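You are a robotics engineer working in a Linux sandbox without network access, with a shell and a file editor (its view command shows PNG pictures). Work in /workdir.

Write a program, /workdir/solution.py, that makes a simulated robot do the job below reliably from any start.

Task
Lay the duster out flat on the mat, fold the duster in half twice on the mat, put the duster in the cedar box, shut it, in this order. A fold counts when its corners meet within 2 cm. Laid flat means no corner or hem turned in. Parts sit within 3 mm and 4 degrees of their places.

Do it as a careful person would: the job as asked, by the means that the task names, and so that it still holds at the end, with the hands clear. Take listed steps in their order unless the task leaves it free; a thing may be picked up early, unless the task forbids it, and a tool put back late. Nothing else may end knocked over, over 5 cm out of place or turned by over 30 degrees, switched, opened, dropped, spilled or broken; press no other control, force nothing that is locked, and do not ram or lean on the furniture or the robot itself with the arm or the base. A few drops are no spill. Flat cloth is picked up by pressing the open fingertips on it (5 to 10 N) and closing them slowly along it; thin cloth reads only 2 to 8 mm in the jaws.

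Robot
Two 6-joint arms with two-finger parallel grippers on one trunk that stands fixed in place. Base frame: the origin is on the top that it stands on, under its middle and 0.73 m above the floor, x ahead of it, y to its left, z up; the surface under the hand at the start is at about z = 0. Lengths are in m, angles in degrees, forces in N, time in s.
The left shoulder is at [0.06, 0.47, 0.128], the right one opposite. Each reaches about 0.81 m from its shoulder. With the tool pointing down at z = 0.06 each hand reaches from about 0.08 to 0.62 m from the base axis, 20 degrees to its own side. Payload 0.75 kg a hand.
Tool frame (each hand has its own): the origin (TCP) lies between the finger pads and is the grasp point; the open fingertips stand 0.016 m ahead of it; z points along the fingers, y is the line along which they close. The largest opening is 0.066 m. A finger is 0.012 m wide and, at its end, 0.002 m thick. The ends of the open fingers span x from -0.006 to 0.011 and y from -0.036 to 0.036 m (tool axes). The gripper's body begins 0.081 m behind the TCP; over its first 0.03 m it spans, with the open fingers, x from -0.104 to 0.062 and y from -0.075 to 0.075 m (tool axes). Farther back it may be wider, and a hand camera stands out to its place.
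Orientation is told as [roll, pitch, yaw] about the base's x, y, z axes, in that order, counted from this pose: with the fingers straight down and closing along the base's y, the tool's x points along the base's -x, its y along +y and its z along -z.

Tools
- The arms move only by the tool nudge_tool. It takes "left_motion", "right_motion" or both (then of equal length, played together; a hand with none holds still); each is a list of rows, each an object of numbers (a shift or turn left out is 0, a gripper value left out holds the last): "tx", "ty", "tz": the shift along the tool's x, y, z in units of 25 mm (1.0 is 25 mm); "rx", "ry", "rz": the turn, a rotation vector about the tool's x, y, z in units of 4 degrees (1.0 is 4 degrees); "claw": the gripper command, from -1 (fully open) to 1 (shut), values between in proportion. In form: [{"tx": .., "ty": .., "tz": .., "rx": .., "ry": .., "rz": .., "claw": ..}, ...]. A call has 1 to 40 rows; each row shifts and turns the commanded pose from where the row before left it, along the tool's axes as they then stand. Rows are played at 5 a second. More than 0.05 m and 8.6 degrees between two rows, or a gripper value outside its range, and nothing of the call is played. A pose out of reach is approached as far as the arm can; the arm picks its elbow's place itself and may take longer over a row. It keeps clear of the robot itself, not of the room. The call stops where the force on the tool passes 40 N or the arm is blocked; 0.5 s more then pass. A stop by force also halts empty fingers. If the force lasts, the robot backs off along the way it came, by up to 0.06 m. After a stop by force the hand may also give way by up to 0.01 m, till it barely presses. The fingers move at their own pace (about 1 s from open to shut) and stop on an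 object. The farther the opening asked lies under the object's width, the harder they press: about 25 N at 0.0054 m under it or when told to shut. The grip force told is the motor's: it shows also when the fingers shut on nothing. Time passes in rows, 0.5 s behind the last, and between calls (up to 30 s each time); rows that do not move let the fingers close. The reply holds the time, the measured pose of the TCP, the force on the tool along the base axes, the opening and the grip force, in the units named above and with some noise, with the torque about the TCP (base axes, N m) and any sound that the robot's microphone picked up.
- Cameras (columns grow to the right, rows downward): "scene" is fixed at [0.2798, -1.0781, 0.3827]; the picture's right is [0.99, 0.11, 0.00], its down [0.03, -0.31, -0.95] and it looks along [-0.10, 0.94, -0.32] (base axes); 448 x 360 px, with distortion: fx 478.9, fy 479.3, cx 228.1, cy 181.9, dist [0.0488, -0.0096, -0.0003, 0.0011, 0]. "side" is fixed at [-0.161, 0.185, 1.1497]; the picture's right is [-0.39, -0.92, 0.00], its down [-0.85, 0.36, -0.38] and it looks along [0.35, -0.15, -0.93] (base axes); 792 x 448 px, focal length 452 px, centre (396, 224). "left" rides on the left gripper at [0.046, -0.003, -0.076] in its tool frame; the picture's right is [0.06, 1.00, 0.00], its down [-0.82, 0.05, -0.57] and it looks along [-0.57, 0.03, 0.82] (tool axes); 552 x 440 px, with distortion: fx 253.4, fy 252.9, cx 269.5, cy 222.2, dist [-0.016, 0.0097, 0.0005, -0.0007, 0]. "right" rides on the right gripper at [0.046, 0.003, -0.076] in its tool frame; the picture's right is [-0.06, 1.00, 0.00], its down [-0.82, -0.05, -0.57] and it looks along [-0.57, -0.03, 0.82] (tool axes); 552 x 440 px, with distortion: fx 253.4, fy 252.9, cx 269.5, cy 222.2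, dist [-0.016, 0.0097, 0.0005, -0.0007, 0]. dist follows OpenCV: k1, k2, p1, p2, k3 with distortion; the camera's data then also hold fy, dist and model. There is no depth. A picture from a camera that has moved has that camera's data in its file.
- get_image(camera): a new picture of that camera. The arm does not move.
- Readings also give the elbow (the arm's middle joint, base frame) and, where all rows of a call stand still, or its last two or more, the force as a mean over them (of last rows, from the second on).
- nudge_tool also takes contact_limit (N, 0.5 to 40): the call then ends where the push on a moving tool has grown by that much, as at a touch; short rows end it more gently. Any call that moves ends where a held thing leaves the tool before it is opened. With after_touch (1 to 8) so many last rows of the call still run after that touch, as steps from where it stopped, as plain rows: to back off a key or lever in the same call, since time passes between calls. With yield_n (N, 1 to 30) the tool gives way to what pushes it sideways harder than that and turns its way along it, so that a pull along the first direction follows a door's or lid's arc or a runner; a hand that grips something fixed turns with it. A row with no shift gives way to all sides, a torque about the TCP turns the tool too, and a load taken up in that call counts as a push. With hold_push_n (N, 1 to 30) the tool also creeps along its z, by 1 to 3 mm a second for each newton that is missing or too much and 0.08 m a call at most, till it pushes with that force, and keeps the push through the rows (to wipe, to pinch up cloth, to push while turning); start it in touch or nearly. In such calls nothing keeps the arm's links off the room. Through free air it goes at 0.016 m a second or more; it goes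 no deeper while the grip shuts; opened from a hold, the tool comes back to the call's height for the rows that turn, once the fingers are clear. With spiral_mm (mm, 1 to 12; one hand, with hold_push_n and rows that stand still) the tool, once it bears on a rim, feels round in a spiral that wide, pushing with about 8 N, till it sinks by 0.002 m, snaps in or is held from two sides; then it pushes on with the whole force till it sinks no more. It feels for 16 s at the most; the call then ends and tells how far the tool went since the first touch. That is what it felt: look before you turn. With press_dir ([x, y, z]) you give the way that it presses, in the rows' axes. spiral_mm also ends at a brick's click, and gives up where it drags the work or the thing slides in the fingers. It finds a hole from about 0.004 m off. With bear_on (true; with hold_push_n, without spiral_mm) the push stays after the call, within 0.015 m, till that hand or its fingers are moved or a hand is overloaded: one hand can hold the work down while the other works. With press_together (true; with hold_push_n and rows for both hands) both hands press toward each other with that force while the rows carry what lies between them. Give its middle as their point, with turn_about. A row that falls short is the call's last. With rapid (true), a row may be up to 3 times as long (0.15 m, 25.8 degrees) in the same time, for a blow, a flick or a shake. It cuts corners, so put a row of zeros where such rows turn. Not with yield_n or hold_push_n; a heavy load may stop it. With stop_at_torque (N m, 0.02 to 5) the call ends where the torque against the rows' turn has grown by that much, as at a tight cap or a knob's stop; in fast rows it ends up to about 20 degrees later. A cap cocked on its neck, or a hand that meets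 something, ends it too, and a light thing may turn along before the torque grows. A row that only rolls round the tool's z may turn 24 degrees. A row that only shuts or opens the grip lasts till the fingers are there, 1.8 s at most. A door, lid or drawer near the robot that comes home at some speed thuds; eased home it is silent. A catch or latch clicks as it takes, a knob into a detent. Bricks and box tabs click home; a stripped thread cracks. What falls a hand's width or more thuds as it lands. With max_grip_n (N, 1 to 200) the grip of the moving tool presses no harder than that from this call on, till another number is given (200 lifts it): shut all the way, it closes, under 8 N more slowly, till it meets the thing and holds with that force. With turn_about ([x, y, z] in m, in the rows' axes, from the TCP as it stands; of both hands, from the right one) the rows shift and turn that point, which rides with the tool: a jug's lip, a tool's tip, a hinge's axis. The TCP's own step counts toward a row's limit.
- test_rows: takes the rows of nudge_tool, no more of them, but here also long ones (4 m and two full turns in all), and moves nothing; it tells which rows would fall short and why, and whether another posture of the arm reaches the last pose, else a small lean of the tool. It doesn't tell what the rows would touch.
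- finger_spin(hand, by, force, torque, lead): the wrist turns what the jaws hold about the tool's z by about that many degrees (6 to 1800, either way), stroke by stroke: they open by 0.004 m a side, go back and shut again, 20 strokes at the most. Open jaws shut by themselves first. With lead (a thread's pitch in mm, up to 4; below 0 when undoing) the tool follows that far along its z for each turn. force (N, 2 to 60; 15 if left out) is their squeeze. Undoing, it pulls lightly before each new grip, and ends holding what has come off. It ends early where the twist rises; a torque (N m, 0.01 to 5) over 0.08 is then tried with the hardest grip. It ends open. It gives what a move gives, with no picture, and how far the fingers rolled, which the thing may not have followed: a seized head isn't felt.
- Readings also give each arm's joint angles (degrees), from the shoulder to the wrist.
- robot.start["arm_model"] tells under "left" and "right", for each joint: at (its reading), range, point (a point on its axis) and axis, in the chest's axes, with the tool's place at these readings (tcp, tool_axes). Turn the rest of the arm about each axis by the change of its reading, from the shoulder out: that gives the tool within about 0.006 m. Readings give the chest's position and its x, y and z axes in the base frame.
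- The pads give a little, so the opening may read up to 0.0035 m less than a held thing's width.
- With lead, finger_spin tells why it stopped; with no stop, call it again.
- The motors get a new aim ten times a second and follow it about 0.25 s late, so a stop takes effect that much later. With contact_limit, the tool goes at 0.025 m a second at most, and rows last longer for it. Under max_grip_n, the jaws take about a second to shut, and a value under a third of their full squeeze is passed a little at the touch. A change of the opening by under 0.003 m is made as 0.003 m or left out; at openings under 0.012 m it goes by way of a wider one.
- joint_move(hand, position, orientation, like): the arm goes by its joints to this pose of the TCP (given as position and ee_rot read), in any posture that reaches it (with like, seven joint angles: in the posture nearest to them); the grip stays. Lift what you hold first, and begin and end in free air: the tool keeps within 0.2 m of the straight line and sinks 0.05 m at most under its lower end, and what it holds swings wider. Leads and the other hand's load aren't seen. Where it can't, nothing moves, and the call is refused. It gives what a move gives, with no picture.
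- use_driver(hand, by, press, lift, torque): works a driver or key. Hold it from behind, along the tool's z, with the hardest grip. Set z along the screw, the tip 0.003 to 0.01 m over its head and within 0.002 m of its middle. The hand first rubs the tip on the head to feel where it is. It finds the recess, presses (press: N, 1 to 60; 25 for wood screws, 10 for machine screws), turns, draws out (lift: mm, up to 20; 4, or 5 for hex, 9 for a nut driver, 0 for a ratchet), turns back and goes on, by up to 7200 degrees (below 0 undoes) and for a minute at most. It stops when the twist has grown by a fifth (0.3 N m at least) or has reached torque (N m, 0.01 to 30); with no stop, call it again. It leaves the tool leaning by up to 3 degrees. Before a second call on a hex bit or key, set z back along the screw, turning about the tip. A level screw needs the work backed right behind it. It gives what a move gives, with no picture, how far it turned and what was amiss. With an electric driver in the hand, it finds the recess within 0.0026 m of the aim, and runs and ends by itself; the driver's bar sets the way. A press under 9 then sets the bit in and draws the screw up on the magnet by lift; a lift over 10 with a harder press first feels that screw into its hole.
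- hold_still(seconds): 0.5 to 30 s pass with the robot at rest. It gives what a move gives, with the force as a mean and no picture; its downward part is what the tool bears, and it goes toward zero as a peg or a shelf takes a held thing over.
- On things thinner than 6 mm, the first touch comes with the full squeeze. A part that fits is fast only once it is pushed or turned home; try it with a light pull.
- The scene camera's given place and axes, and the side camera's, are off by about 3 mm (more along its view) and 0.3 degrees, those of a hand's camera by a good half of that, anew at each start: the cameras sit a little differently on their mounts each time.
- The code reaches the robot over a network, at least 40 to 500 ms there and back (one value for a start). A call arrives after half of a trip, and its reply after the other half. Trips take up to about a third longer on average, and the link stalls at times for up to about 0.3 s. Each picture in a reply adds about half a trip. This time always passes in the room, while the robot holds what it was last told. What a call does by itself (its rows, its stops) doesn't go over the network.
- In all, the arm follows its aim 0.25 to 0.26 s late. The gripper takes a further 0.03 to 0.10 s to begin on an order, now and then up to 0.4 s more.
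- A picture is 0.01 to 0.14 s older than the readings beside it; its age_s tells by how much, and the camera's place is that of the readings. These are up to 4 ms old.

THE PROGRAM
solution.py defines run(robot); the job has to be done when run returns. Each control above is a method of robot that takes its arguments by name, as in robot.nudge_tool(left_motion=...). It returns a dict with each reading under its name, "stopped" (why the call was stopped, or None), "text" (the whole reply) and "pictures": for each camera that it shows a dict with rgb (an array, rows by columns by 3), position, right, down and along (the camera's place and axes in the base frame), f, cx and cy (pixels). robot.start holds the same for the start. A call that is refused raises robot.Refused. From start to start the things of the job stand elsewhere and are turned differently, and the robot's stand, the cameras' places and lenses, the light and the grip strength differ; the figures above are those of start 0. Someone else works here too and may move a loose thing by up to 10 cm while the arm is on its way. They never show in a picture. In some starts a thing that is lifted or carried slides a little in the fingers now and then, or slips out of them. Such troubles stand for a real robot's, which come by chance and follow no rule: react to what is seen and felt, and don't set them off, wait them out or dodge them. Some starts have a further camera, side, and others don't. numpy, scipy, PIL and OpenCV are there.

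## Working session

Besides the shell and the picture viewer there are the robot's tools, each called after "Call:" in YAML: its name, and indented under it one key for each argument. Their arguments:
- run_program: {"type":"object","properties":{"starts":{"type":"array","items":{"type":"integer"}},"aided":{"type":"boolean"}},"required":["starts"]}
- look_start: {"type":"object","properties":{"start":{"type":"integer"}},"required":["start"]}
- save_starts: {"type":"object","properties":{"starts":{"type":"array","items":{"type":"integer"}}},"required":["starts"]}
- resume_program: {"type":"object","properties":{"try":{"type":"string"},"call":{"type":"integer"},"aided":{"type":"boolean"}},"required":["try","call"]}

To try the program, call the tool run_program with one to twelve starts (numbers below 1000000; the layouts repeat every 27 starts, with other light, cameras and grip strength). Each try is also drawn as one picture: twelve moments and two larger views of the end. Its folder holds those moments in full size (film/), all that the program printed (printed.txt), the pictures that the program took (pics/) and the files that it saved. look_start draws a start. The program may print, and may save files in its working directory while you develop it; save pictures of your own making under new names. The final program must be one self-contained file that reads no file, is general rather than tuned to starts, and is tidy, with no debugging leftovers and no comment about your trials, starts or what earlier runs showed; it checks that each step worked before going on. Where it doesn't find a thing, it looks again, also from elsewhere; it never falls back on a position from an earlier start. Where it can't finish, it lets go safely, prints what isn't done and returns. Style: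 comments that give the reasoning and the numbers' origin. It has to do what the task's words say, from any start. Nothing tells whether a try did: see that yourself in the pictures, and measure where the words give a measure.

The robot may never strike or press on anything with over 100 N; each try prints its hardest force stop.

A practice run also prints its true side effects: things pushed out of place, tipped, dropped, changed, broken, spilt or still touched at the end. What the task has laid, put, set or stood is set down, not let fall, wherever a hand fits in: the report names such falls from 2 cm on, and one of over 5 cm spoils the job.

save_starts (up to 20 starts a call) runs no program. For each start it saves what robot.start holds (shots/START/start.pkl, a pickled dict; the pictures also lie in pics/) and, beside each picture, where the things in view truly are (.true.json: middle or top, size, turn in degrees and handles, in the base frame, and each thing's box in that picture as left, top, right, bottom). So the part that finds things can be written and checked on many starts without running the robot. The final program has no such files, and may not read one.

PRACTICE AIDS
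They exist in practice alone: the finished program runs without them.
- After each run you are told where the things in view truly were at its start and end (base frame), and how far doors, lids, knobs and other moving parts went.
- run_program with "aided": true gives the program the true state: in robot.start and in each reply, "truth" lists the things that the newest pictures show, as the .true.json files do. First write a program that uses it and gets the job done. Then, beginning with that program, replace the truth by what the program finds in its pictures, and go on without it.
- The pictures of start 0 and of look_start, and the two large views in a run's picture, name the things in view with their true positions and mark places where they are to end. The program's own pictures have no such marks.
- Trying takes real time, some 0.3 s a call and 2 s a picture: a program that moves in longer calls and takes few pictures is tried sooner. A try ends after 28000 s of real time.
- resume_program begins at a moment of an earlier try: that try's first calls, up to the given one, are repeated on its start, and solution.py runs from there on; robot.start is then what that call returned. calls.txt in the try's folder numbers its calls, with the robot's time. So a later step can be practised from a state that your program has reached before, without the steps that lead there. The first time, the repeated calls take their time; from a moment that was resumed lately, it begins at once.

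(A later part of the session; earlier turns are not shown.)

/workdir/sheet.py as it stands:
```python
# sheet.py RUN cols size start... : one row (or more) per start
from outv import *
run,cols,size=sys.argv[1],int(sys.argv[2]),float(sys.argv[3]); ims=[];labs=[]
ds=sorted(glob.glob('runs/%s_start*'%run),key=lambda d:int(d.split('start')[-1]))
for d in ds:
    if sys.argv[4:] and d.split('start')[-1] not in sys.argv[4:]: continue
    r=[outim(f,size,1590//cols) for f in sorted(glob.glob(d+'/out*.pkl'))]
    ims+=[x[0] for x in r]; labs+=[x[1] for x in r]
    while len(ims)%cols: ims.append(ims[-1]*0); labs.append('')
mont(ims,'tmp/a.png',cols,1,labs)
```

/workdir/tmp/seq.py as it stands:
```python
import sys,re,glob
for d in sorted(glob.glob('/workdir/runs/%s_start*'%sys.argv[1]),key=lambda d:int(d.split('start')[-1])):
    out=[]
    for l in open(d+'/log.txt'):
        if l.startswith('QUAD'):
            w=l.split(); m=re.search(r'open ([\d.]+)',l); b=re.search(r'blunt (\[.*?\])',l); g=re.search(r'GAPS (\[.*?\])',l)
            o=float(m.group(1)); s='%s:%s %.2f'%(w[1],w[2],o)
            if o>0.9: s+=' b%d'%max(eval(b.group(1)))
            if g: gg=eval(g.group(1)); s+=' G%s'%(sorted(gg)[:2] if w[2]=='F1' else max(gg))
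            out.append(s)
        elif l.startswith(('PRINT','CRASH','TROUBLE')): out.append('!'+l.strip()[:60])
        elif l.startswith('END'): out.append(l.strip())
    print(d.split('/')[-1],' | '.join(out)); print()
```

View /workdir/tmp/a.png

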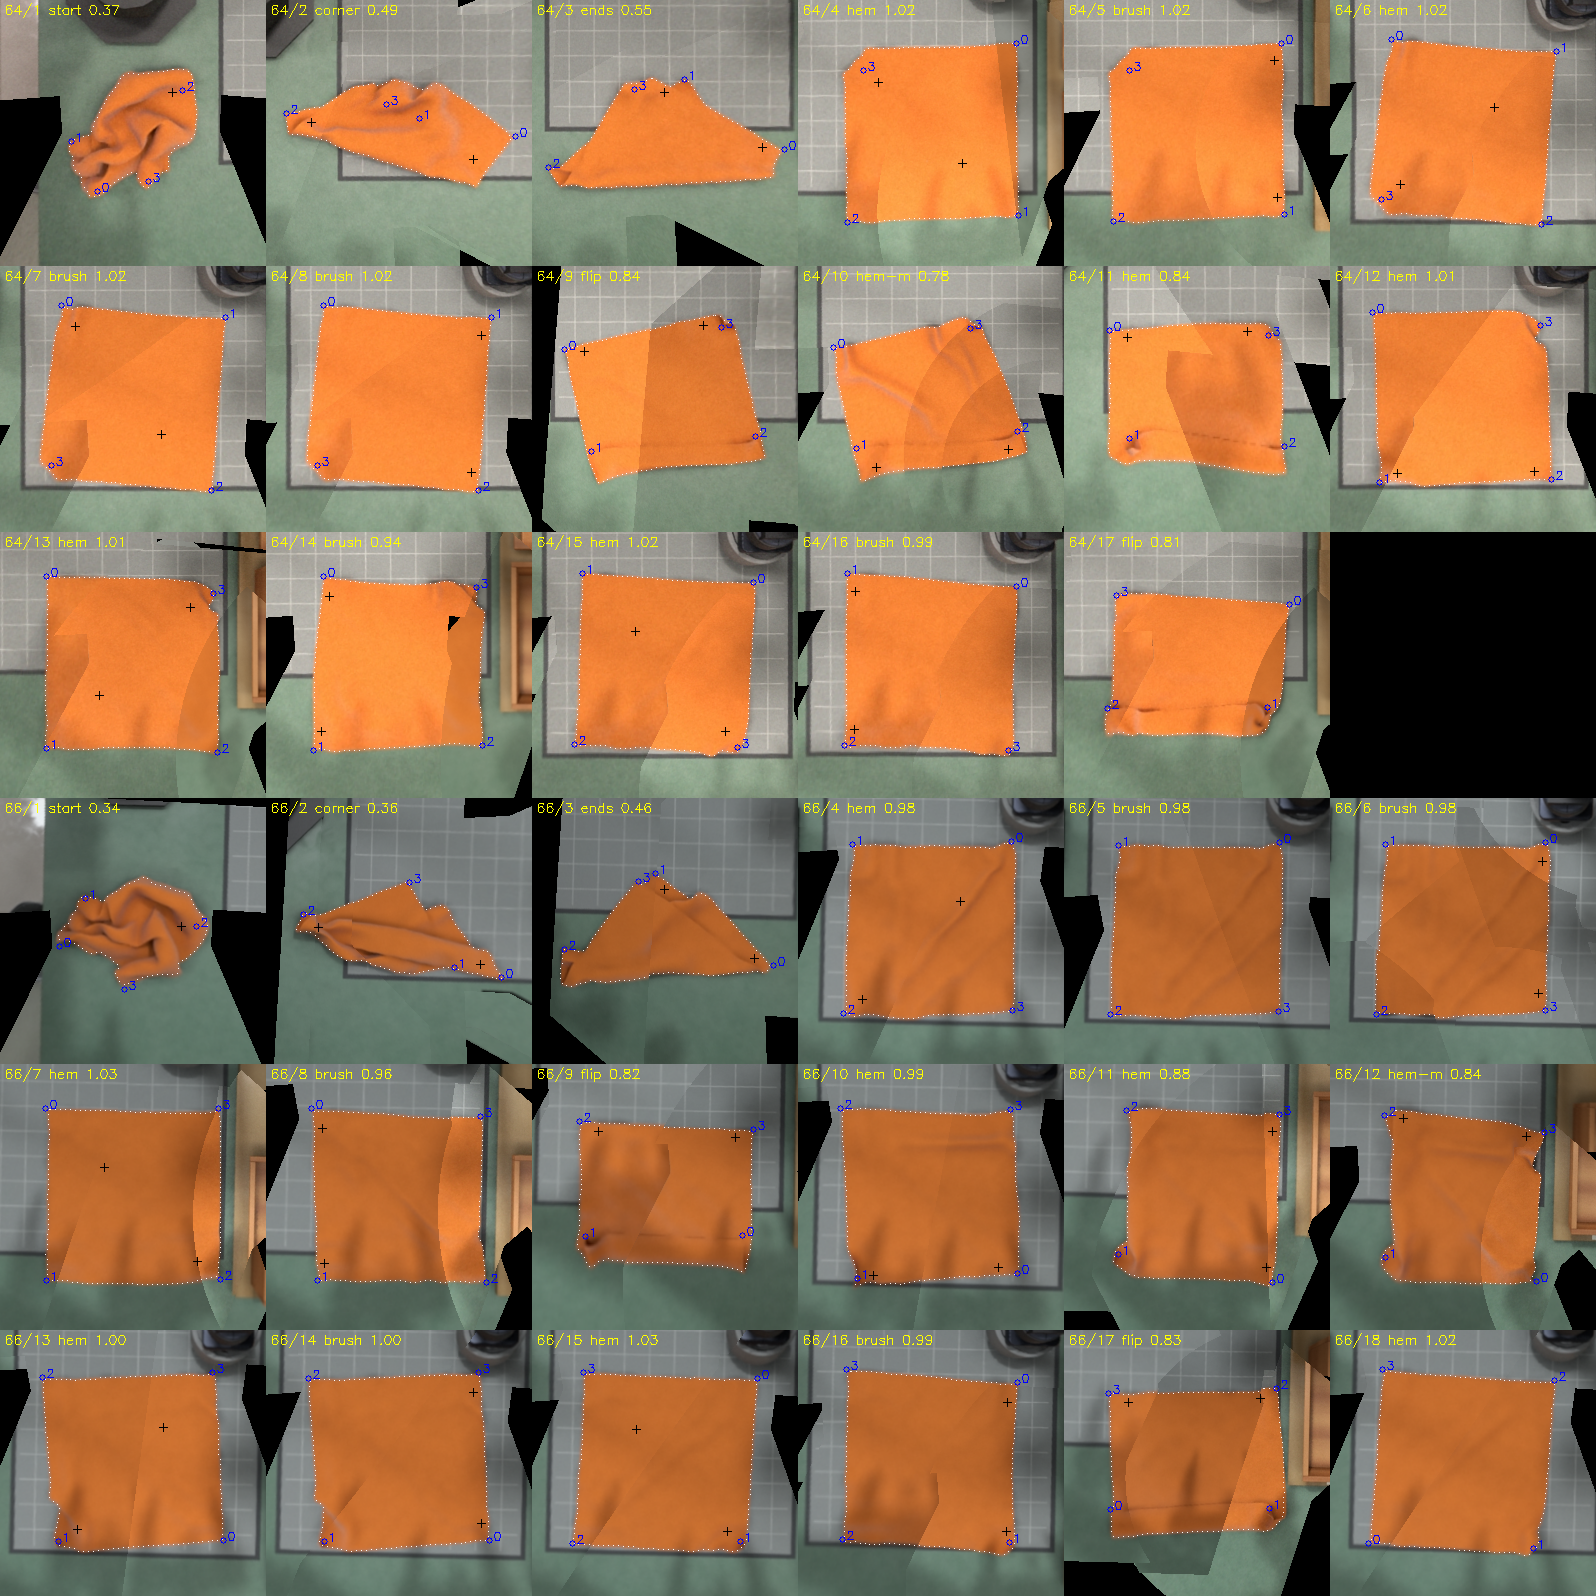

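```bash
cd /workdir && for s in 60 61 62 63 64 65 66 67 68 69 70 71; do echo == $s; grep "^QUAD" runs/095_start$s/log.txt | awk '$7>0.93' | sed -e 's/ t[0-9]* #[0-9]*//' -e 's/tip \[[^]]*\] //' -e 's/QUAD //' -e 's/mid \[[^]]*\] //' -e 's/, / /g' | cut -c1-200; done
```

```text
== 60
16 hem open 1.01 sides [274 266 267 271] diag [382 379] blunt [6 7 4 0] stray 5 true sides [270 272 265 265] diag [380 378] open 0.98 top 0.014 z[13 8 6 4]
17 hem open 1.01 sides [273 266 269 271] diag [383 380] blunt [6 6 4 1] stray 7 true sides [270 272 265 265] diag [380 378] open 0.98 top 0.014 z[13 8 6 4]
== 61
4 hem open 1.00 sides [279 276 259 263] diag [380 381] blunt [4 4 15 8] stray 11 true sides [243 260 277 245] diag [366 358] open 0.97 top 0.017 z[4 4 1 1]
5 brush open 0.98 sides [271 269 261 265] diag [393 360] blunt [7 2 14 2] stray 9 true sides [248 252 275 261] diag [366 367] open 0.96 top 0.012 z[4 5 1 3]
8 brush open 0.96 sides [277 269 264 264] diag [385 374] blunt [9 43 1 8] stray 30 true sides [236 204 277 255] diag [385 292] open 0.94 top 0.021 z[1 5 8 5]
9 brush open 0.96 sides [274 269 266 263] diag [382 376] blunt [7 46 3 9] stray 32 true sides [237 204 277 256] diag [385 292] open 0.93 top 0.02 z[1 5 8 5]
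10 brush open 0.94 sides [275 266 256 261] diag [362 386] blunt [2 49 2 4] stray 32 true sides [233 205 267 262] diag [370 306] open 0.91 top 0.014 z[1 9 7 5]
12 hem open 0.97 sides [255 276 266 263] diag [369 380] blunt [16 4 7 5] stray 14 true sides [237 261 276 260] diag [379 351] open 0.95 top 0.018 z[2 1 11 10]
13 brush open 0.97 sides [245 275 272 268] diag [370 379] blunt [17 4 7 5] stray 12 true sides [234 257 275 264] diag [380 347] open 0.95 top 0.018 z[4 1 10 7]
14 hem open 1.01 sides [267 272 267 273] diag [381 382] blunt [10 3 3 4] stray 7 true sides [262 269 270 263] diag [381 371] open 0.98 top 0.013 z[13 1 4 7]
15 brush open 1.01 sides [268 269 268 273] diag [381 382] blunt [7 2 4 5] stray 5 true sides [264 271 270 264] diag [382 374] open 0.98 top 0.013 z[13 1 4 7]
16 slide open 1.03 sides [269 272 276 272] diag [384 385] blunt [6 2 3 4] stray 4 true sides [264 271 271 271] diag [386 375] open 1.0 top 0.015 z[15 1 5 4]
17 slide open 1.03 sides [270 271 275 273] diag [384 386] blunt [9 2 3 5] stray 6 true sides [264 271 271 271] diag [386 375] open 1.0 top 0.015 z[15 1 5 4]
== 62
7 hem open 1.00 sides [274 268 263 271] diag [386 375] blunt [4 2 4 2] stray 8 true sides [262 272 275 274] diag [388 378] open 0.98 top 0.013 z[1 3 1 1]
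8 hem open 1.01 sides [277 267 264 271] diag [388 374] blunt [6 2 1 1] stray 9 true sides [262 272 275 274] diag [388 378] open 0.98 top 0.013 z[1 3 1 1]
9 hem open 1.01 sides [267 272 270 270] diag [388 375] blunt [5 2 6 3] stray 4 true sides [271 269 268 271] diag [384 379] open 0.97 top 0.011 z[1 4 1 1]
10 slide open 1.02 sides [270 270 275 270] diag [385 382] blunt [3 1 5 3] stray 4 true sides [273 273 270 270] diag [382 386] open 0.99 top 0.008 z[1 4 1 1]
11 slide open 1.03 sides [273 269 275 270] diag [385 383] blunt [4 1 5 3] stray 4 true sides [273 273 270 270] diag [382 386] open 0.99 top 0.008 z[1 4 1 1]
== 63
4 hem open 1.00 sides [271 269 264 268] diag [372 386] blunt [1 5 2 1] stray 4 true sides [269 270 269 270] diag [386 376] open 0.96 top 0.012 z[1 9 1 1]
5 hem open 1.00 sides [271 269 265 268] diag [373 385] blunt [1 7 2 1] stray 5 true sides [269 270 269 270] diag [386 376] open 0.96 top 0.012 z[1 9 1 1]
== 64
4 hem open 1.02 sides [274 270 270 273] diag [380 388] blunt [25 3 3 2] stray 18 true sides [273 272 241 247] diag [390 337] open 0.99 top 0.008 z[1 5 1 1]
5 brush open 1.02 sides [275 270 269 273] diag [380 389] blunt [26 4 1 2] stray 17 true sides [272 272 241 246] diag [389 337] open 0.99 top 0.008 z[1 4 1 1]
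6 hem open 1.02 sides [273 277 272 264] diag [380 387] blunt [7 21 3 1] stray 14 true sides [262 276 256 254] diag [378 363] open 0.99 top 0.012 z[1 1 4 1]
7 brush open 1.02 sides [273 277 272 263] diag [381 386] blunt [8 20 3 0] stray 13 true sides [261 276 257 254] diag [378 363] open 0.99 top 0.012 z[1 1 4 1]
8 brush open 1.02 sides [272 276 273 267] diag [384 384] blunt [5 19 3 0] stray 13 true sides [268 276 257 253] diag [383 362] open 0.99 top 0.009 z[3 1 5 1]
12 hem open 1.01 sides [276 271 266 272] diag [385 382] blunt [3 8 1 21] stray 18 true sides [270 272 246 267] diag [388 356] open 0.99 top 0.018 z[1 6 10 11]
13 hem open 1.01 sides [272 273 265 270] diag [385 380] blunt [3 2 2 18] stray 15 true sides [273 271 253 266] diag [389 362] open 0.97 top 0.013 z[1 6 6 13]
14 brush open 0.94 sides [272 267 249 256] diag [359 379] blunt [5 9 3 13] stray 11 true sides [276 268 250 243] diag [367 365] open 0.92 top 0.014 z[1 4 6 11]
15 hem open 1.02 sides [271 267 268 274] diag [384 380] blunt [2 1 11 3] stray 8 true sides [271 272 259 263] diag [383 370] open 0.98 top 0.02 z[4 7 20 5]
16 brush open 0.99 sides [271 263 262 270] diag [387 365] blunt [4 1 2 0] stray 5 true sides [269 273 261 260] diag [372 380] open 0.95 top 0.018 z[3 7 18 5]
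== 65
5 hem open 1.01 sides [271 272 265 271] diag [383 379] blunt [6 4 2 0] stray 5 true sides [266 268 270 272] diag [385 377] open 0.97 top 0.012 z[1 12 2 3]
6 hem open 1.01 sides [271 272 265 271] diag [384 379] blunt [5 7 1 0] stray 5 true sides [266 268 270 272] diag [385 377] open 0.97 top 0.012 z[1 12 2 3]
== 66
4 hem open 0.98 sides [272 268 262 258] diag [368 382] blunt [4 8 6 2] stray 6 true sides [253 269 267 268] diag [382 366] open 0.96 top 0.012 z[3 1 1 1]
5 brush open 0.98 sides [273 268 261 262] diag [369 383] blunt [4 8 5 4] stray 7 true sides [254 269 267 267] diag [382 366] open 0.96 top 0.01 z[3 1 1 1]
6 brush open 0.98 sides [270 272 263 259] diag [366 386] blunt [3 8 7 3] stray 5 true sides [254 269 267 267] diag [382 366] open 0.96 top 0.01 z[3 1 1 1]
7 hem open 1.03 sides [274 274 270 271] diag [387 383] blunt [1 5 12 2] stray 11 true sides [273 275 270 273] diag [387 385] open 1.0 top 0.01 z[1 3 1 1]
8 brush open 0.96 sides [270 259 256 267] diag [381 363] blunt [3 4 1 1] stray 6 true sides [271 267 263 269] diag [390 366] open 0.93 top 0.011 z[1 3 1 1]
10 hem open 0.99 sides [282 269 248 273] diag [385 372] blunt [5 8 4 2] stray 10 true sides [253 271 269 260] diag [384 361] open 0.96 top 0.027 z[5 27 1 2]
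13 hem open 1.00 sides [275 264 264 275] diag [383 379] blunt [3 13 3 3] stray 10 true sides [261 261 270 266] diag [385 363] open 0.97 top 0.017 z[7 17 2 8]
14 brush open 1.00 sides [274 263 265 274] diag [383 378] blunt [4 10 4 3] stray 9 true sides [260 261 270 266] diag [385 362] open 0.97 top 0.018 z[7 18 2 8]
15 hem open 1.03 sides [272 272 272 271] diag [380 389] blunt [1 1 10 2] stray 7 true sides [260 266 271 275] diag [392 366] open 0.99 top 0.021 z[7 7 21 1]
16 brush open 0.99 sides [271 266 267 265] diag [390 365] blunt [4 1 6 1] stray 4 true sides [254 265 270 271] diag [373 377] open 0.94 top 0.02 z[7 5 20 1]
18 hem open 1.02 sides [273 267 273 274] diag [381 388] blunt [3 4 11 2] stray 8 true sides [261 269 273 277] diag [392 371] open 0.99 top 0.015 z[1 1 1 1]
== 67
4 hem open 0.99 sides [259 263 277 267] diag [365 389] blunt [2 6 2 9] stray 6 true sides [269 257 262 270] diag [381 367] open 0.94 top 0.015 z[1 1 4 1]
5 hem open 0.97 sides [276 273 259 267] diag [378 382] blunt [7 48 2 2] stray 33 true sides [264 265 214 223] diag [378 294] open 0.95 top 0.013 z[1 1 1 1]
6 brush open 0.98 sides [275 275 264 267] diag [381 383] blunt [7 50 6 2] stray 34 true sides [265 265 214 223] diag [379 294] open 0.95 top 0.013 z[1 1 1 1]
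7 hem open 1.00 sides [271 271 264 272] diag [379 383] blunt [7 3 13 7] stray 10 true sides [257 241 274 271] diag [381 355] open 0.98 top 0.015 z[3 1 1 1]
8 brush open 0.98 sides [266 269 267 265] diag [397 356] blunt [9 1 16 5] stray 11 true sides [250 244 269 272] diag [364 368] open 0.96 top 0.008 z[2 1 1 1]
9 brush open 0.98 sides [269 266 265 266] diag [394 359] blunt [9 1 13 5] stray 8 true sides [250 244 269 272] diag [364 368] open 0.96 top 0.009 z[2 1 1 1]
11 hem open 1.03 sides [273 269 277 275] diag [388 386] blunt [3 9 6 7] stray 7 true sides [269 265 268 268] diag [383 373] open 0.99 top 0.016 z[1 1 8 12]
12 slide open 1.03 sides [272 269 275 276] diag [387 386] blunt [3 9 4 7] stray 7 true sides [269 266 269 269] diag [384 375] open 1.0 top 0.016 z[1 1 8 12]
13 brush open 1.03 sides [273 271 274 274] diag [386 386] blunt [3 8 4 5] stray 5 true sides [267 266 269 272] diag [384 375] open 1.0 top 0.013 z[1 4 8 12]
14 brush open 1.04 sides [274 272 274 275] diag [387 387] blunt [2 7 5 8] stray 7 true sides [267 266 269 272] diag [384 375] open 1.0 top 0.013 z[1 4 8 12]
== 68
8 hem open 0.97 sides [274 279 271 247] diag [386 371] blunt [16 7 12 14] stray 18 true sides [273 260 191 268] diag [333 364] open 0.93 top 0.023 z[4 1 1 1]
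9 hem open 1.02 sides [274 277 264 273] diag [382 388] blunt [16 5 2 7] stray 11 true sides [274 266 256 266] diag [382 369] open 0.98 top 0.022 z[22 1 1 1]
10 brush open 1.03 sides [275 275 265 273] diag [382 387] blunt [9 6 1 7] stray 7 true sides [272 267 259 269] diag [382 373] open 0.99 top 0.019 z[19 1 1 1]
11 hem open 1.03 sides [272 270 273 276] diag [380 391] blunt [4 5 3 3] stray 3 true sides [274 273 269 274] diag [390 381] open 1.0 top 0.009 z[9 1 1 2]
12 slide open 1.04 sides [273 275 275 272] diag [386 388] blunt [2 5 6 1] stray 4 true sides [275 276 270 276] diag [391 385] open 1.0 top 0.009 z[9 1 1 3]
13 slide open 1.05 sides [275 270 275 277] diag [386 390] blunt [4 3 2 2] stray 3 true sides [275 276 270 276] diag [391 385] open 1.0 top 0.009 z[9 1 1 3]
== 69
7 hem open 0.98 sides [273 272 264 268] diag [385 376] blunt [7 4 2 29] stray 30 true sides [245 230 275 277] diag [386 336] open 0.96 top 0.018 z[1 1 1 1]
11 brush open 0.94 sides [262 261 257 257] diag [355 379] blunt [4 4 1 2] stray 5 true sides [259 257 265 269] diag [358 384] open 0.92 top 0.012 z[1 1 1 10]
12 hem open 1.02 sides [270 265 271 275] diag [384 380] blunt [8 5 1 2] stray 6 true sides [269 266 268 276] diag [381 382] open 0.98 top 0.011 z[10 1 2 1]
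13 slide open 1.03 sides [271 266 271 277] diag [386 382] blunt [6 7 1 1] stray 5 true sides [270 267 269 277] diag [382 384] open 0.99 top 0.011 z[10 1 2 1]
14 slide open 1.02 sides [271 264 273 278] diag [386 381] blunt [8 4 1 1] stray 6 true sides [270 267 269 277] diag [382 384] open 0.99 top 0.011 z[10 1 2 1]
== 70
15 hem open 0.98 sides [267 267 261 271] diag [384 370] blunt [7 19 2 3] stray 14 true sides [251 254 261 265] diag [383 344] open 0.95 top 0.012 z[4 1 1 1]
16 brush open 0.99 sides [266 268 262 271] diag [382 372] blunt [6 17 2 3] stray 12 true sides [254 254 261 268] diag [383 349] open 0.96 top 0.011 z[4 1 1 1]
17 hem open 1.00 sides [267 263 271 273] diag [373 386] blunt [12 3 17 4] stray 12 true sides [255 247 250 256] diag [385 326] open 0.97 top 0.012 z[1 6 1 1]
== 71
4 hem open 0.96 sides [278 256 264 264] diag [369 383] blunt [1 1 21 9] stray 20 true sides [240 273 275 242] diag [363 363] open 0.93 top 0.024 z[5 9 3 1]
5 brush open 0.98 sides [275 267 260 262] diag [390 362] blunt [5 1 1 8] stray 8 true sides [264 267 274 255] diag [358 391] open 0.94 top 0.016 z[4 11 3 1]
6 hem open 0.96 sides [265 274 268 258] diag [372 381] blunt [25 9 5 4] stray 27 true sides [263 267 262 212] diag [378 330] open 0.95 top 0.031 z[1 1 3 1]
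7 brush open 0.97 sides [264 275 267 261] diag [383 370] blunt [32 4 7 3] stray 26 true sides [269 271 247 202] diag [372 322] open 0.94 top 0.013 z[1 1 3 1]
9 hem open 1.02 sides [270 273 267 272] diag [389 377] blunt [5 1 6 4] stray 4 true sides [266 273 274 270] diag [385 381] open 0.97 top 0.008 z[1 2 4 1]
10 slide open 1.03 sides [273 271 273 271] diag [387 382] blunt [3 1 5 4] stray 5 true sides [273 272 275 269] diag [384 386] open 1.0 top 0.007 z[1 1 4 1]
11 slide open 1.03 sides [273 271 274 271] diag [388 382] blunt [3 1 6 4] stray 5 true sides [273 272 275 269] diag [384 386] open 1.0 top 0.007 z[1 1 4 1]
```

```bash
cd /workdir && ls runs | sed 's/_start.*//' | uniq -c | awk '$1>3' | tail -8; python3 tmp/seq.py 091 | grep -v '^$' | cut -c1-330; python3 tmp/seq.py 084 | grep -v '^$' | cut -c1-330; diff tmp/src_2030/60_hands.py src/60_hands.py; diff tmp/src_2030/70_flat.py src/70_flat.py
```

```text
      6 030
      8 035
      6 042
     12 049
     12 060
     12 084
     12 091
     12 095
091_start48 1:start 0.40 | 2:corner 0.47 | 3:ends-m 0.47 | 4:ends 0.45 | 5:hem 0.62 | 6:hem-x 0.24 | 7:corner 0.33 | 8:ends-m 0.30 | 9:ends-m 0.27 | 10:corner 0.24 | 11:corner 0.29 | 12:ends-m 0.31 | 13:corner 0.33 | 14:ends 0.45 | 15:corner-m 0.50 | !PRINT Gave up: the duster will not lie flat.  Not done: lay  | END t726 #367
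091_start49 1:start 0.31 | 2:corner 0.28 | 3:ends 0.59 | 4:hem 0.77 | 5:hem 1.01 b8 | 6:hem 1.01 b7 | 7:F1 0.50 G[8, 30] | 8:F2 0.27 G23 | !PRINT Starting over: the fold's corners do not meet. | 9:F2 0.27 G23 | 10:corner 0.29 | 11:ends-m 0.30 | 12:ends 0.28 | 13:corner 0.24 | 14:ends 0.32 | 15:corner 0.32 | 16:ends 0.32 | 17:cor
091_start50 1:start 0.37 | 2:corner 0.44 | 3:ends 0.51 | 4:hem 0.51 | 5:ends 0.40 | 6:corner 0.31 | 7:ends 0.50 | 8:hem 0.71 | 9:hem 0.79 | 10:hem 0.99 b6 | 11:hem 1.00 b6 | 12:F1 0.51 G[11, 22] | 13:F2 0.26 G26 | 14:box 0.25 G30 | !PRINT Done: the duster is folded twice and lies in the shut  | END t802 #448
091_start51 1:start 0.31 | 2:corner 0.46 | 3:ends 0.56 | 4:hem 1.02 b7 | 5:hem 1.03 b6 | 6:F1 0.53 G[5, 11] | 7:F2 0.26 G13 | 8:box 0.22 G11 | !PRINT Starting over: the duster came unfolded in the box. | 9:box 0.24 G11 | 10:fetch 0.36 | 11:corner 0.43 | 12:ends 0.45 | 13:corner 0.45 | 14:ends-m 0.44 | 15:ends 0.43 | 16:corner 0.
091_start52 1:start 0.35 | 2:corner 0.40 | 3:ends 0.58 | 4:hem 1.01 b4 | 5:hem 1.02 b5 | 6:F1 0.52 G[5, 14] | 7:F2 0.26 G15 | 8:box 0.26 G18 | !PRINT Done: the duster is folded twice and lies in the shut  | END t394 #232
091_start53 1:start 0.37 | 2:corner 0.61 | 3:ends 0.55 | 4:hem 1.03 b17 | 5:brush 1.04 b15 | 6:hem 1.00 b22 | 7:brush 0.96 b14 | 8:flip 0.83 | 9:hem 0.99 b6 | 10:hem 1.00 b7 | 11:F1 0.52 G[8, 15] | 12:F2 0.26 G15 | 13:box 0.26 G14 | !PRINT Done: the duster is folded twice and lies in the shut  | END t630 #386
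091_start54 1:start 0.38 | 2:corner 0.41 | 3:ends 0.37 | 4:corner 0.47 | 5:ends 0.55 | 6:hem 1.01 b5 | 7:hem 1.01 b10 | 8:brush 1.01 b10 | 9:hem-m 0.97 b10 | 10:hem 1.03 b15 | 11:brush 1.02 b6 | 12:slide 1.03 b5 | 13:hem 0.98 b9 | 14:brush 1.01 b7 | 15:hem 1.03 b4 | 16:hem 1.03 b5 | 17:F1 0.52 G[9, 10] | 18:F2 0.26 G18 | 19:box 
091_start55 1:start 0.30 | 2:corner 0.37 | 3:ends 0.42 | 4:corner-m 0.43 | 5:corner-m 0.45 | 6:corner 0.38 | 7:corner 0.26 | 8:corner 0.27 | 9:ends 0.40 | 10:corner 0.35 | 11:ends 0.46 | 12:hem 0.70 | 13:hem 0.72 | 14:hem 0.98 b23 | 15:brush 1.00 b23 | !PRINT Gave up: the duster will not lie flat.  Not done: lay  | END t675 #371
091_start56 1:start 0.37 | 2:corner 0.43 | 3:ends 0.48 | 4:hem 1.00 b17 | 5:brush 1.02 b19 | 6:hem 1.03 b16 | 7:brush 1.04 b15 | 8:flip 0.86 | 9:hem 0.89 | 10:hem 1.01 b11 | 11:brush 1.02 b8 | 12:brush 1.02 b9 | 13:F1 0.51 G[4, 16] | 14:F2 0.26 G20 | 15:box 0.25 G17 | !PRINT Done: the duster is folded twice and lies in the shut 
091_start57 1:start 0.37 | 2:corner 0.51 | 3:ends 0.53 | 4:hem 0.90 | 5:hem 1.03 b4 | 6:slide 1.03 b4 | 7:slide 1.03 b5 | 8:F1 0.52 G[13, 13] | 9:F2 0.30 G70 | !PRINT Starting over: the fold's corners do not meet. | 10:F2 0.31 G70 | 11:corner 0.23 | 12:ends 0.28 | 13:corner 0.37 | 14:ends 0.49 | 15:hem-m 0.48 | 16:hem 0.56 | 17:
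091_start58 1:start 0.36 | 2:corner 0.35 | 3:ends 0.56 | 4:hem 1.01 b9 | 5:brush 1.01 b8 | 6:brush 1.01 b7 | 7:F1 0.52 G[3, 7] | 8:F2 0.24 G29 | 9:box 0.25 G28 | 10:box 0.25 G28 | 11:box 0.25 G28 | !PRINT Starting over: the folded duster was not carried to th | 12:box 0.25 G28 | 13:corner 0.40 | 14:corner 0.47 | 15:ends 0.51 | 1
091_start59 1:start 0.29 | 2:corner 0.54 | 3:ends 0.56 | 4:hem 1.01 b2 | 5:hem 1.01 b5 | 6:F1 0.52 G[11, 11] | 7:F2 0.27 G15 | 8:box 0.22 G15 | !PRINT Starting over: the duster came unfolded in the box. | 9:box 0.24 G15 | 10:fetch 0.29 | 11:corner 0.40 | 12:ends 0.32 | 13:corner 0.39 | 14:ends 0.49 | 15:corner 0.49 | 16:ends 0.5
084_start36 1:start 0.35 | 2:corner 0.45 | 3:ends 0.54 | 4:hem 0.79 | 5:hem-x 0.76 | 6:hem 0.65 | 7:hem 0.80 | 8:hem 0.87 | 9:hem 0.91 b11 | 10:hem 0.83 | 11:hem 0.98 b16 | 12:hem 1.02 b9 | 13:slide 1.02 b9 | 14:hem 1.01 b12 | 15:brush 1.00 b10 | !PRINT Gave up: the duster will not lie flat.  Not done: lay  | END t846 #457
084_start37 1:start 0.37 | 2:corner 0.44 | 3:ends 0.50 | 4:corner 0.59 | 5:ends-m 0.56 | 6:ends 0.47 | 7:hem 1.00 b18 | 8:hem 1.00 b14 | 9:brush 0.96 b5 | 10:hem 1.01 b6 | 11:slide 1.01 b6 | 12:slide 1.02 b5 | 13:F1 0.52 G[6, 12] | 14:F2 0.52 G274 | 15:F2 0.43 G274 | !PRINT Gave up: the fold's corners do not meet.  Not done: fo 
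084_start38 1:start 0.38 | 2:corner 0.41 | 3:ends-m 0.41 | 4:ends 0.48 | 5:corner 0.37 | 6:ends 0.43 | 7:corner 0.38 | 8:ends 0.40 | 9:corner 0.40 | 10:ends 0.42 | 11:corner 0.40 | 12:ends 0.44 | 13:corner 0.44 | 14:ends 0.46 | 15:corner 0.39 | !PRINT Gave up: the duster will not lie flat.  Not done: lay  | END t673 #352
084_start39 1:start 0.34 | 2:corner 0.39 | 3:ends 0.35 | 4:corner 0.40 | 5:ends 0.56 | 6:hem-m 0.57 | 7:hem 0.74 | 8:hem 0.96 b13 | 9:hem 0.99 b11 | 10:brush 0.96 b8 | 11:hem 1.03 b4 | 12:slide 1.03 b6 | 13:slide 1.03 b6 | 14:F1 0.52 G[5, 11] | 15:F2 0.48 G273 | !PRINT Gave up: the fold's corners do not meet.  Not done: fo | END
084_start40 1:start 0.29 | 2:corner 0.51 | 3:ends 0.52 | 4:corner 0.36 | 5:ends 0.48 | 6:corner-m 0.49 | 7:corner-m 0.49 | 8:corner 0.45 | 9:ends 0.48 | 10:corner 0.36 | 11:corner 0.37 | 12:ends 0.50 | 13:corner 0.38 | 14:ends 0.53 | 15:hem 1.00 b7 | 16:hem 1.00 b7 | !PRINT Gave up: the duster will not lie flat.  Not done: lay  
084_start41 1:start 0.32 | 2:corner 0.33 | 3:ends 0.53 | 4:corner 0.50 | 5:ends 0.51 | 6:corner 0.28 | 7:ends 0.18 | 8:corner 0.43 | 9:ends 0.30 | 10:corner 0.33 | 11:ends 0.31 | 12:corner 0.31 | 13:ends 0.68 | 14:corner 0.37 | 15:ends 0.49 | !PRINT Gave up: the duster will not lie flat.  Not done: lay  | END t637 #357
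084_start42 1:start 0.36 | 2:corner 0.49 | 3:ends 0.48 | 4:hem-x 0.57 | 5:ends 0.53 | 6:hem 1.01 b2 | 7:hem 1.01 b3 | 8:F1 0.51 G[6, 10] | 9:F2 0.27 G21 | 10:box 0.26 G17 | !PRINT Done: the duster is folded twice and lies in the shut  | END t544 #264
084_start43 1:start 0.33 | 2:corner 0.50 | 3:ends 0.53 | 4:hem 1.03 b5 | 5:slide 1.03 b4 | 6:slide 1.03 b5 | 7:F1 0.53 G[3, 13] | 8:F2 0.43 G273 | !PRINT Gave up: the fold's corners do not meet.  Not done: fo | END t338 #208
084_start44 1:start 0.32 | 2:corner 0.46 | 3:ends 0.60 | 4:hem 1.01 b5 | 5:hem 1.02 b4 | 6:F1 0.52 G[9, 10] | 7:F2 0.49 G282 | !PRINT Gave up: the hands cannot fold the duster where it lie | END t276 #175
084_start45 1:start 0.32 | 2:corner 0.46 | 3:ends-m 0.44 | 4:ends 0.51 | 5:hem-m 0.49 | 6:hem 1.02 b5 | 7:slide 1.02 b4 | 8:slide 1.03 b4 | 9:F1 0.51 G[3, 9] | 10:F2 0.29 G46 | !PRINT Gave up: the fold's corners do not meet.  Not done: fo | END t422 #240
084_start46 1:start 0.33 | 2:corner 0.47 | 3:ends-m 0.44 | 4:ends 0.47 | 5:corner 0.41 | 6:ends 0.52 | 7:corner 0.58 | 8:ends 0.51 | 9:hem 0.77 | 10:hem 1.00 b10 | 11:brush 1.00 b8 | 12:brush 1.01 b6 | 13:F1 0.52 G[5, 6] | 14:F2 0.45 G275 | !PRINT Gave up: the fold's corners do not meet.  Not done: fo | END t629 #345
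084_start47 1:start 0.34 | 2:corner 0.44 | 3:ends-m 0.41 | 4:ends 0.54 | 5:hem 1.02 b4 | 6:hem 1.02 b4 | 7:F1 0.52 G[6, 11] | 8:F2 0.28 G28 | 9:box 0.24 G42 | !PRINT Done: the duster is folded twice and lies in the shut  | END t431 #240
2a3,5
> PINCH_PUSH = 7.0    # newtons; within the 5 to 10 that flat cloth calls for
> 
> 
64c67,68
<     idle = {arm: arm.force[2] for arm in grips}
---
>     # A stretched arm may have bounced back at the end, and then reads less than its 3 N or more.
>     idle = {arm: max(arm.force[2], 3.0) for arm in grips}
67c71
<     for _ in range(8):
---
>     for _ in range(9):
70,71c74,76
<         shifts = {arm: -UP * np.clip(lack / 3000, -0.001, 0.0016) for arm, lack in missing.items()
<                   if not -6 < lack < 1.5}
---
>         longest = {arm: 0.004 if arm.tip[2] > grip.touch_height() + 0.007 else 0.0016 for arm, grip in grips.items()}
>         shifts = {arm: -UP * np.clip(lack / 2500, -0.001, longest[arm]) for arm, lack in missing.items()
>                   if not -5 < lack < 1.5}
77c82
< def pinch(rig, grips, bite, push):
---
> def pinch(rig, grips, bite):
80c85
<     touch_down(rig, grips, push)
---
>     touch_down(rig, grips, PINCH_PUSH)
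103,116c108,112
< def scoop(rig, arm, places, R, opening, height):
<     """Runs a hovering beak's lower finger along these places, under the cloth, and shuts it at the last."""
<     poses = [skimming(place, R, opening, height) for place in places]
<     rig.move({arm: shifted(arm.aim, poses[0][:3, 3] - arm.pose[:3, 3])}, speed=0.04)
<     # The aim stays ahead of the hand by what friction holds it back.  It sinks no further, though:
<     # a fingertip that bears on the mat digs in and jumps.
<     lead = arm.aim[:3, 3] - poses[0][:3, 3]
<     for pose in poses[1:]:
<         if rig.move({arm: shifted(pose, lead)}, speed=0.035):
<             return False
<         miss = (pose[:3, 3] - arm.pose[:3, 3])[:2]
<         if 0.004 < norm(miss) < 0.02:
<             lead = lead + vec(0.8 * miss, 0)
<             rig.move({arm: shifted(pose, lead)}, speed=0.035)
---
> def shut_beak(rig, arm):
>     """The upper finger comes down on the lower one, which rises just enough to keep off the mat."""
>     pose, wide = arm.aim, arm.width
>     downward = -pose[:3, 1] * np.sign(pose[2, 1])
>     # The cloth giving way between the fingers can end a call early, so it may take several.
118,121c114,115
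<         openings = vec(np.linspace(min(arm.width, opening), 0, 8)[1:], 0, 0)
<         heights = np.interp(openings, (0, opening), (0.012, height))
<         if not rig.play({arm: [(shifted(skimming(places[-1], R, now, z), lead), now)
<                                for now, z in zip(openings, heights)]}):
---
>         openings = vec(np.linspace(min(arm.width, wide), 0, 8)[1:], 0, 0)
>         if not rig.play({arm: [(shifted(pose, (downward / 2 + 0.1 * UP) * (wide - now)), now) for now in openings]}):
125a120,132
> def scoop(rig, arm, start, end):
>     """Brings a hovering beak down to one pose, runs its lower finger to the other and shuts it."""
>     rig.move({arm: shifted(arm.aim, start[:3, 3] - arm.pose[:3, 3])}, speed=0.04)
>     # The aim stays ahead of the hand by what friction holds it back.  It sinks no further, though:
>     # a fingertip that bears on the mat digs in and jumps.
>     if rig.move({arm: shifted(end, arm.aim[:3, 3] - start[:3, 3])}, speed=0.035):
>         return False
>     miss = (end[:3, 3] - arm.pose[:3, 3])[:2]
>     if 0.004 < norm(miss) < 0.02:
>         rig.move({arm: shifted(arm.aim, vec(0.8 * miss, 0))}, speed=0.035)
>     return shut_beak(rig, arm)
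> 
> 
228c235
<     def take(self, rig, push=6.0):
---
>     def take(self, rig):
231c238
<             if not pinch(rig, grips, self.bite, push) or rig.move({arm: self.shut[arm] for arm in grips}):
---
>             if not pinch(rig, grips, self.bite) or rig.move({arm: self.shut[arm] for arm in grips}):
233c240
<         return pinch(rig, last, self.bite, push) and holding(self.grips)
---
>         return pinch(rig, last, self.bite) and holding(self.grips)
23c23
< def lays_by_a_corner(rig, outline, place):
---
> def lays_by_a_corner(rig, outline, place, skew):
29c29
<             yield from one_handed(arm, spot, inward, place)
---
>             yield from one_handed(arm, spot, heading(bearing(inward) + skew), place)
79c79
< def lays_by_both_ends(rig, outline, place):
---
> def lays_by_both_ends(rig, outline, place, skew):
92c92
<     ends = [(spot, across(along), (0, 0)) for spot in (narrow, broad)]
---
>     ends = [(spot, heading(bearing(along) + 90 + skew), (0, 0)) for spot in (narrow, broad)]
```

```bash
cd /workdir && python3 sheet.py 095 6 0.42 61 67
```

```text
(no output)
```

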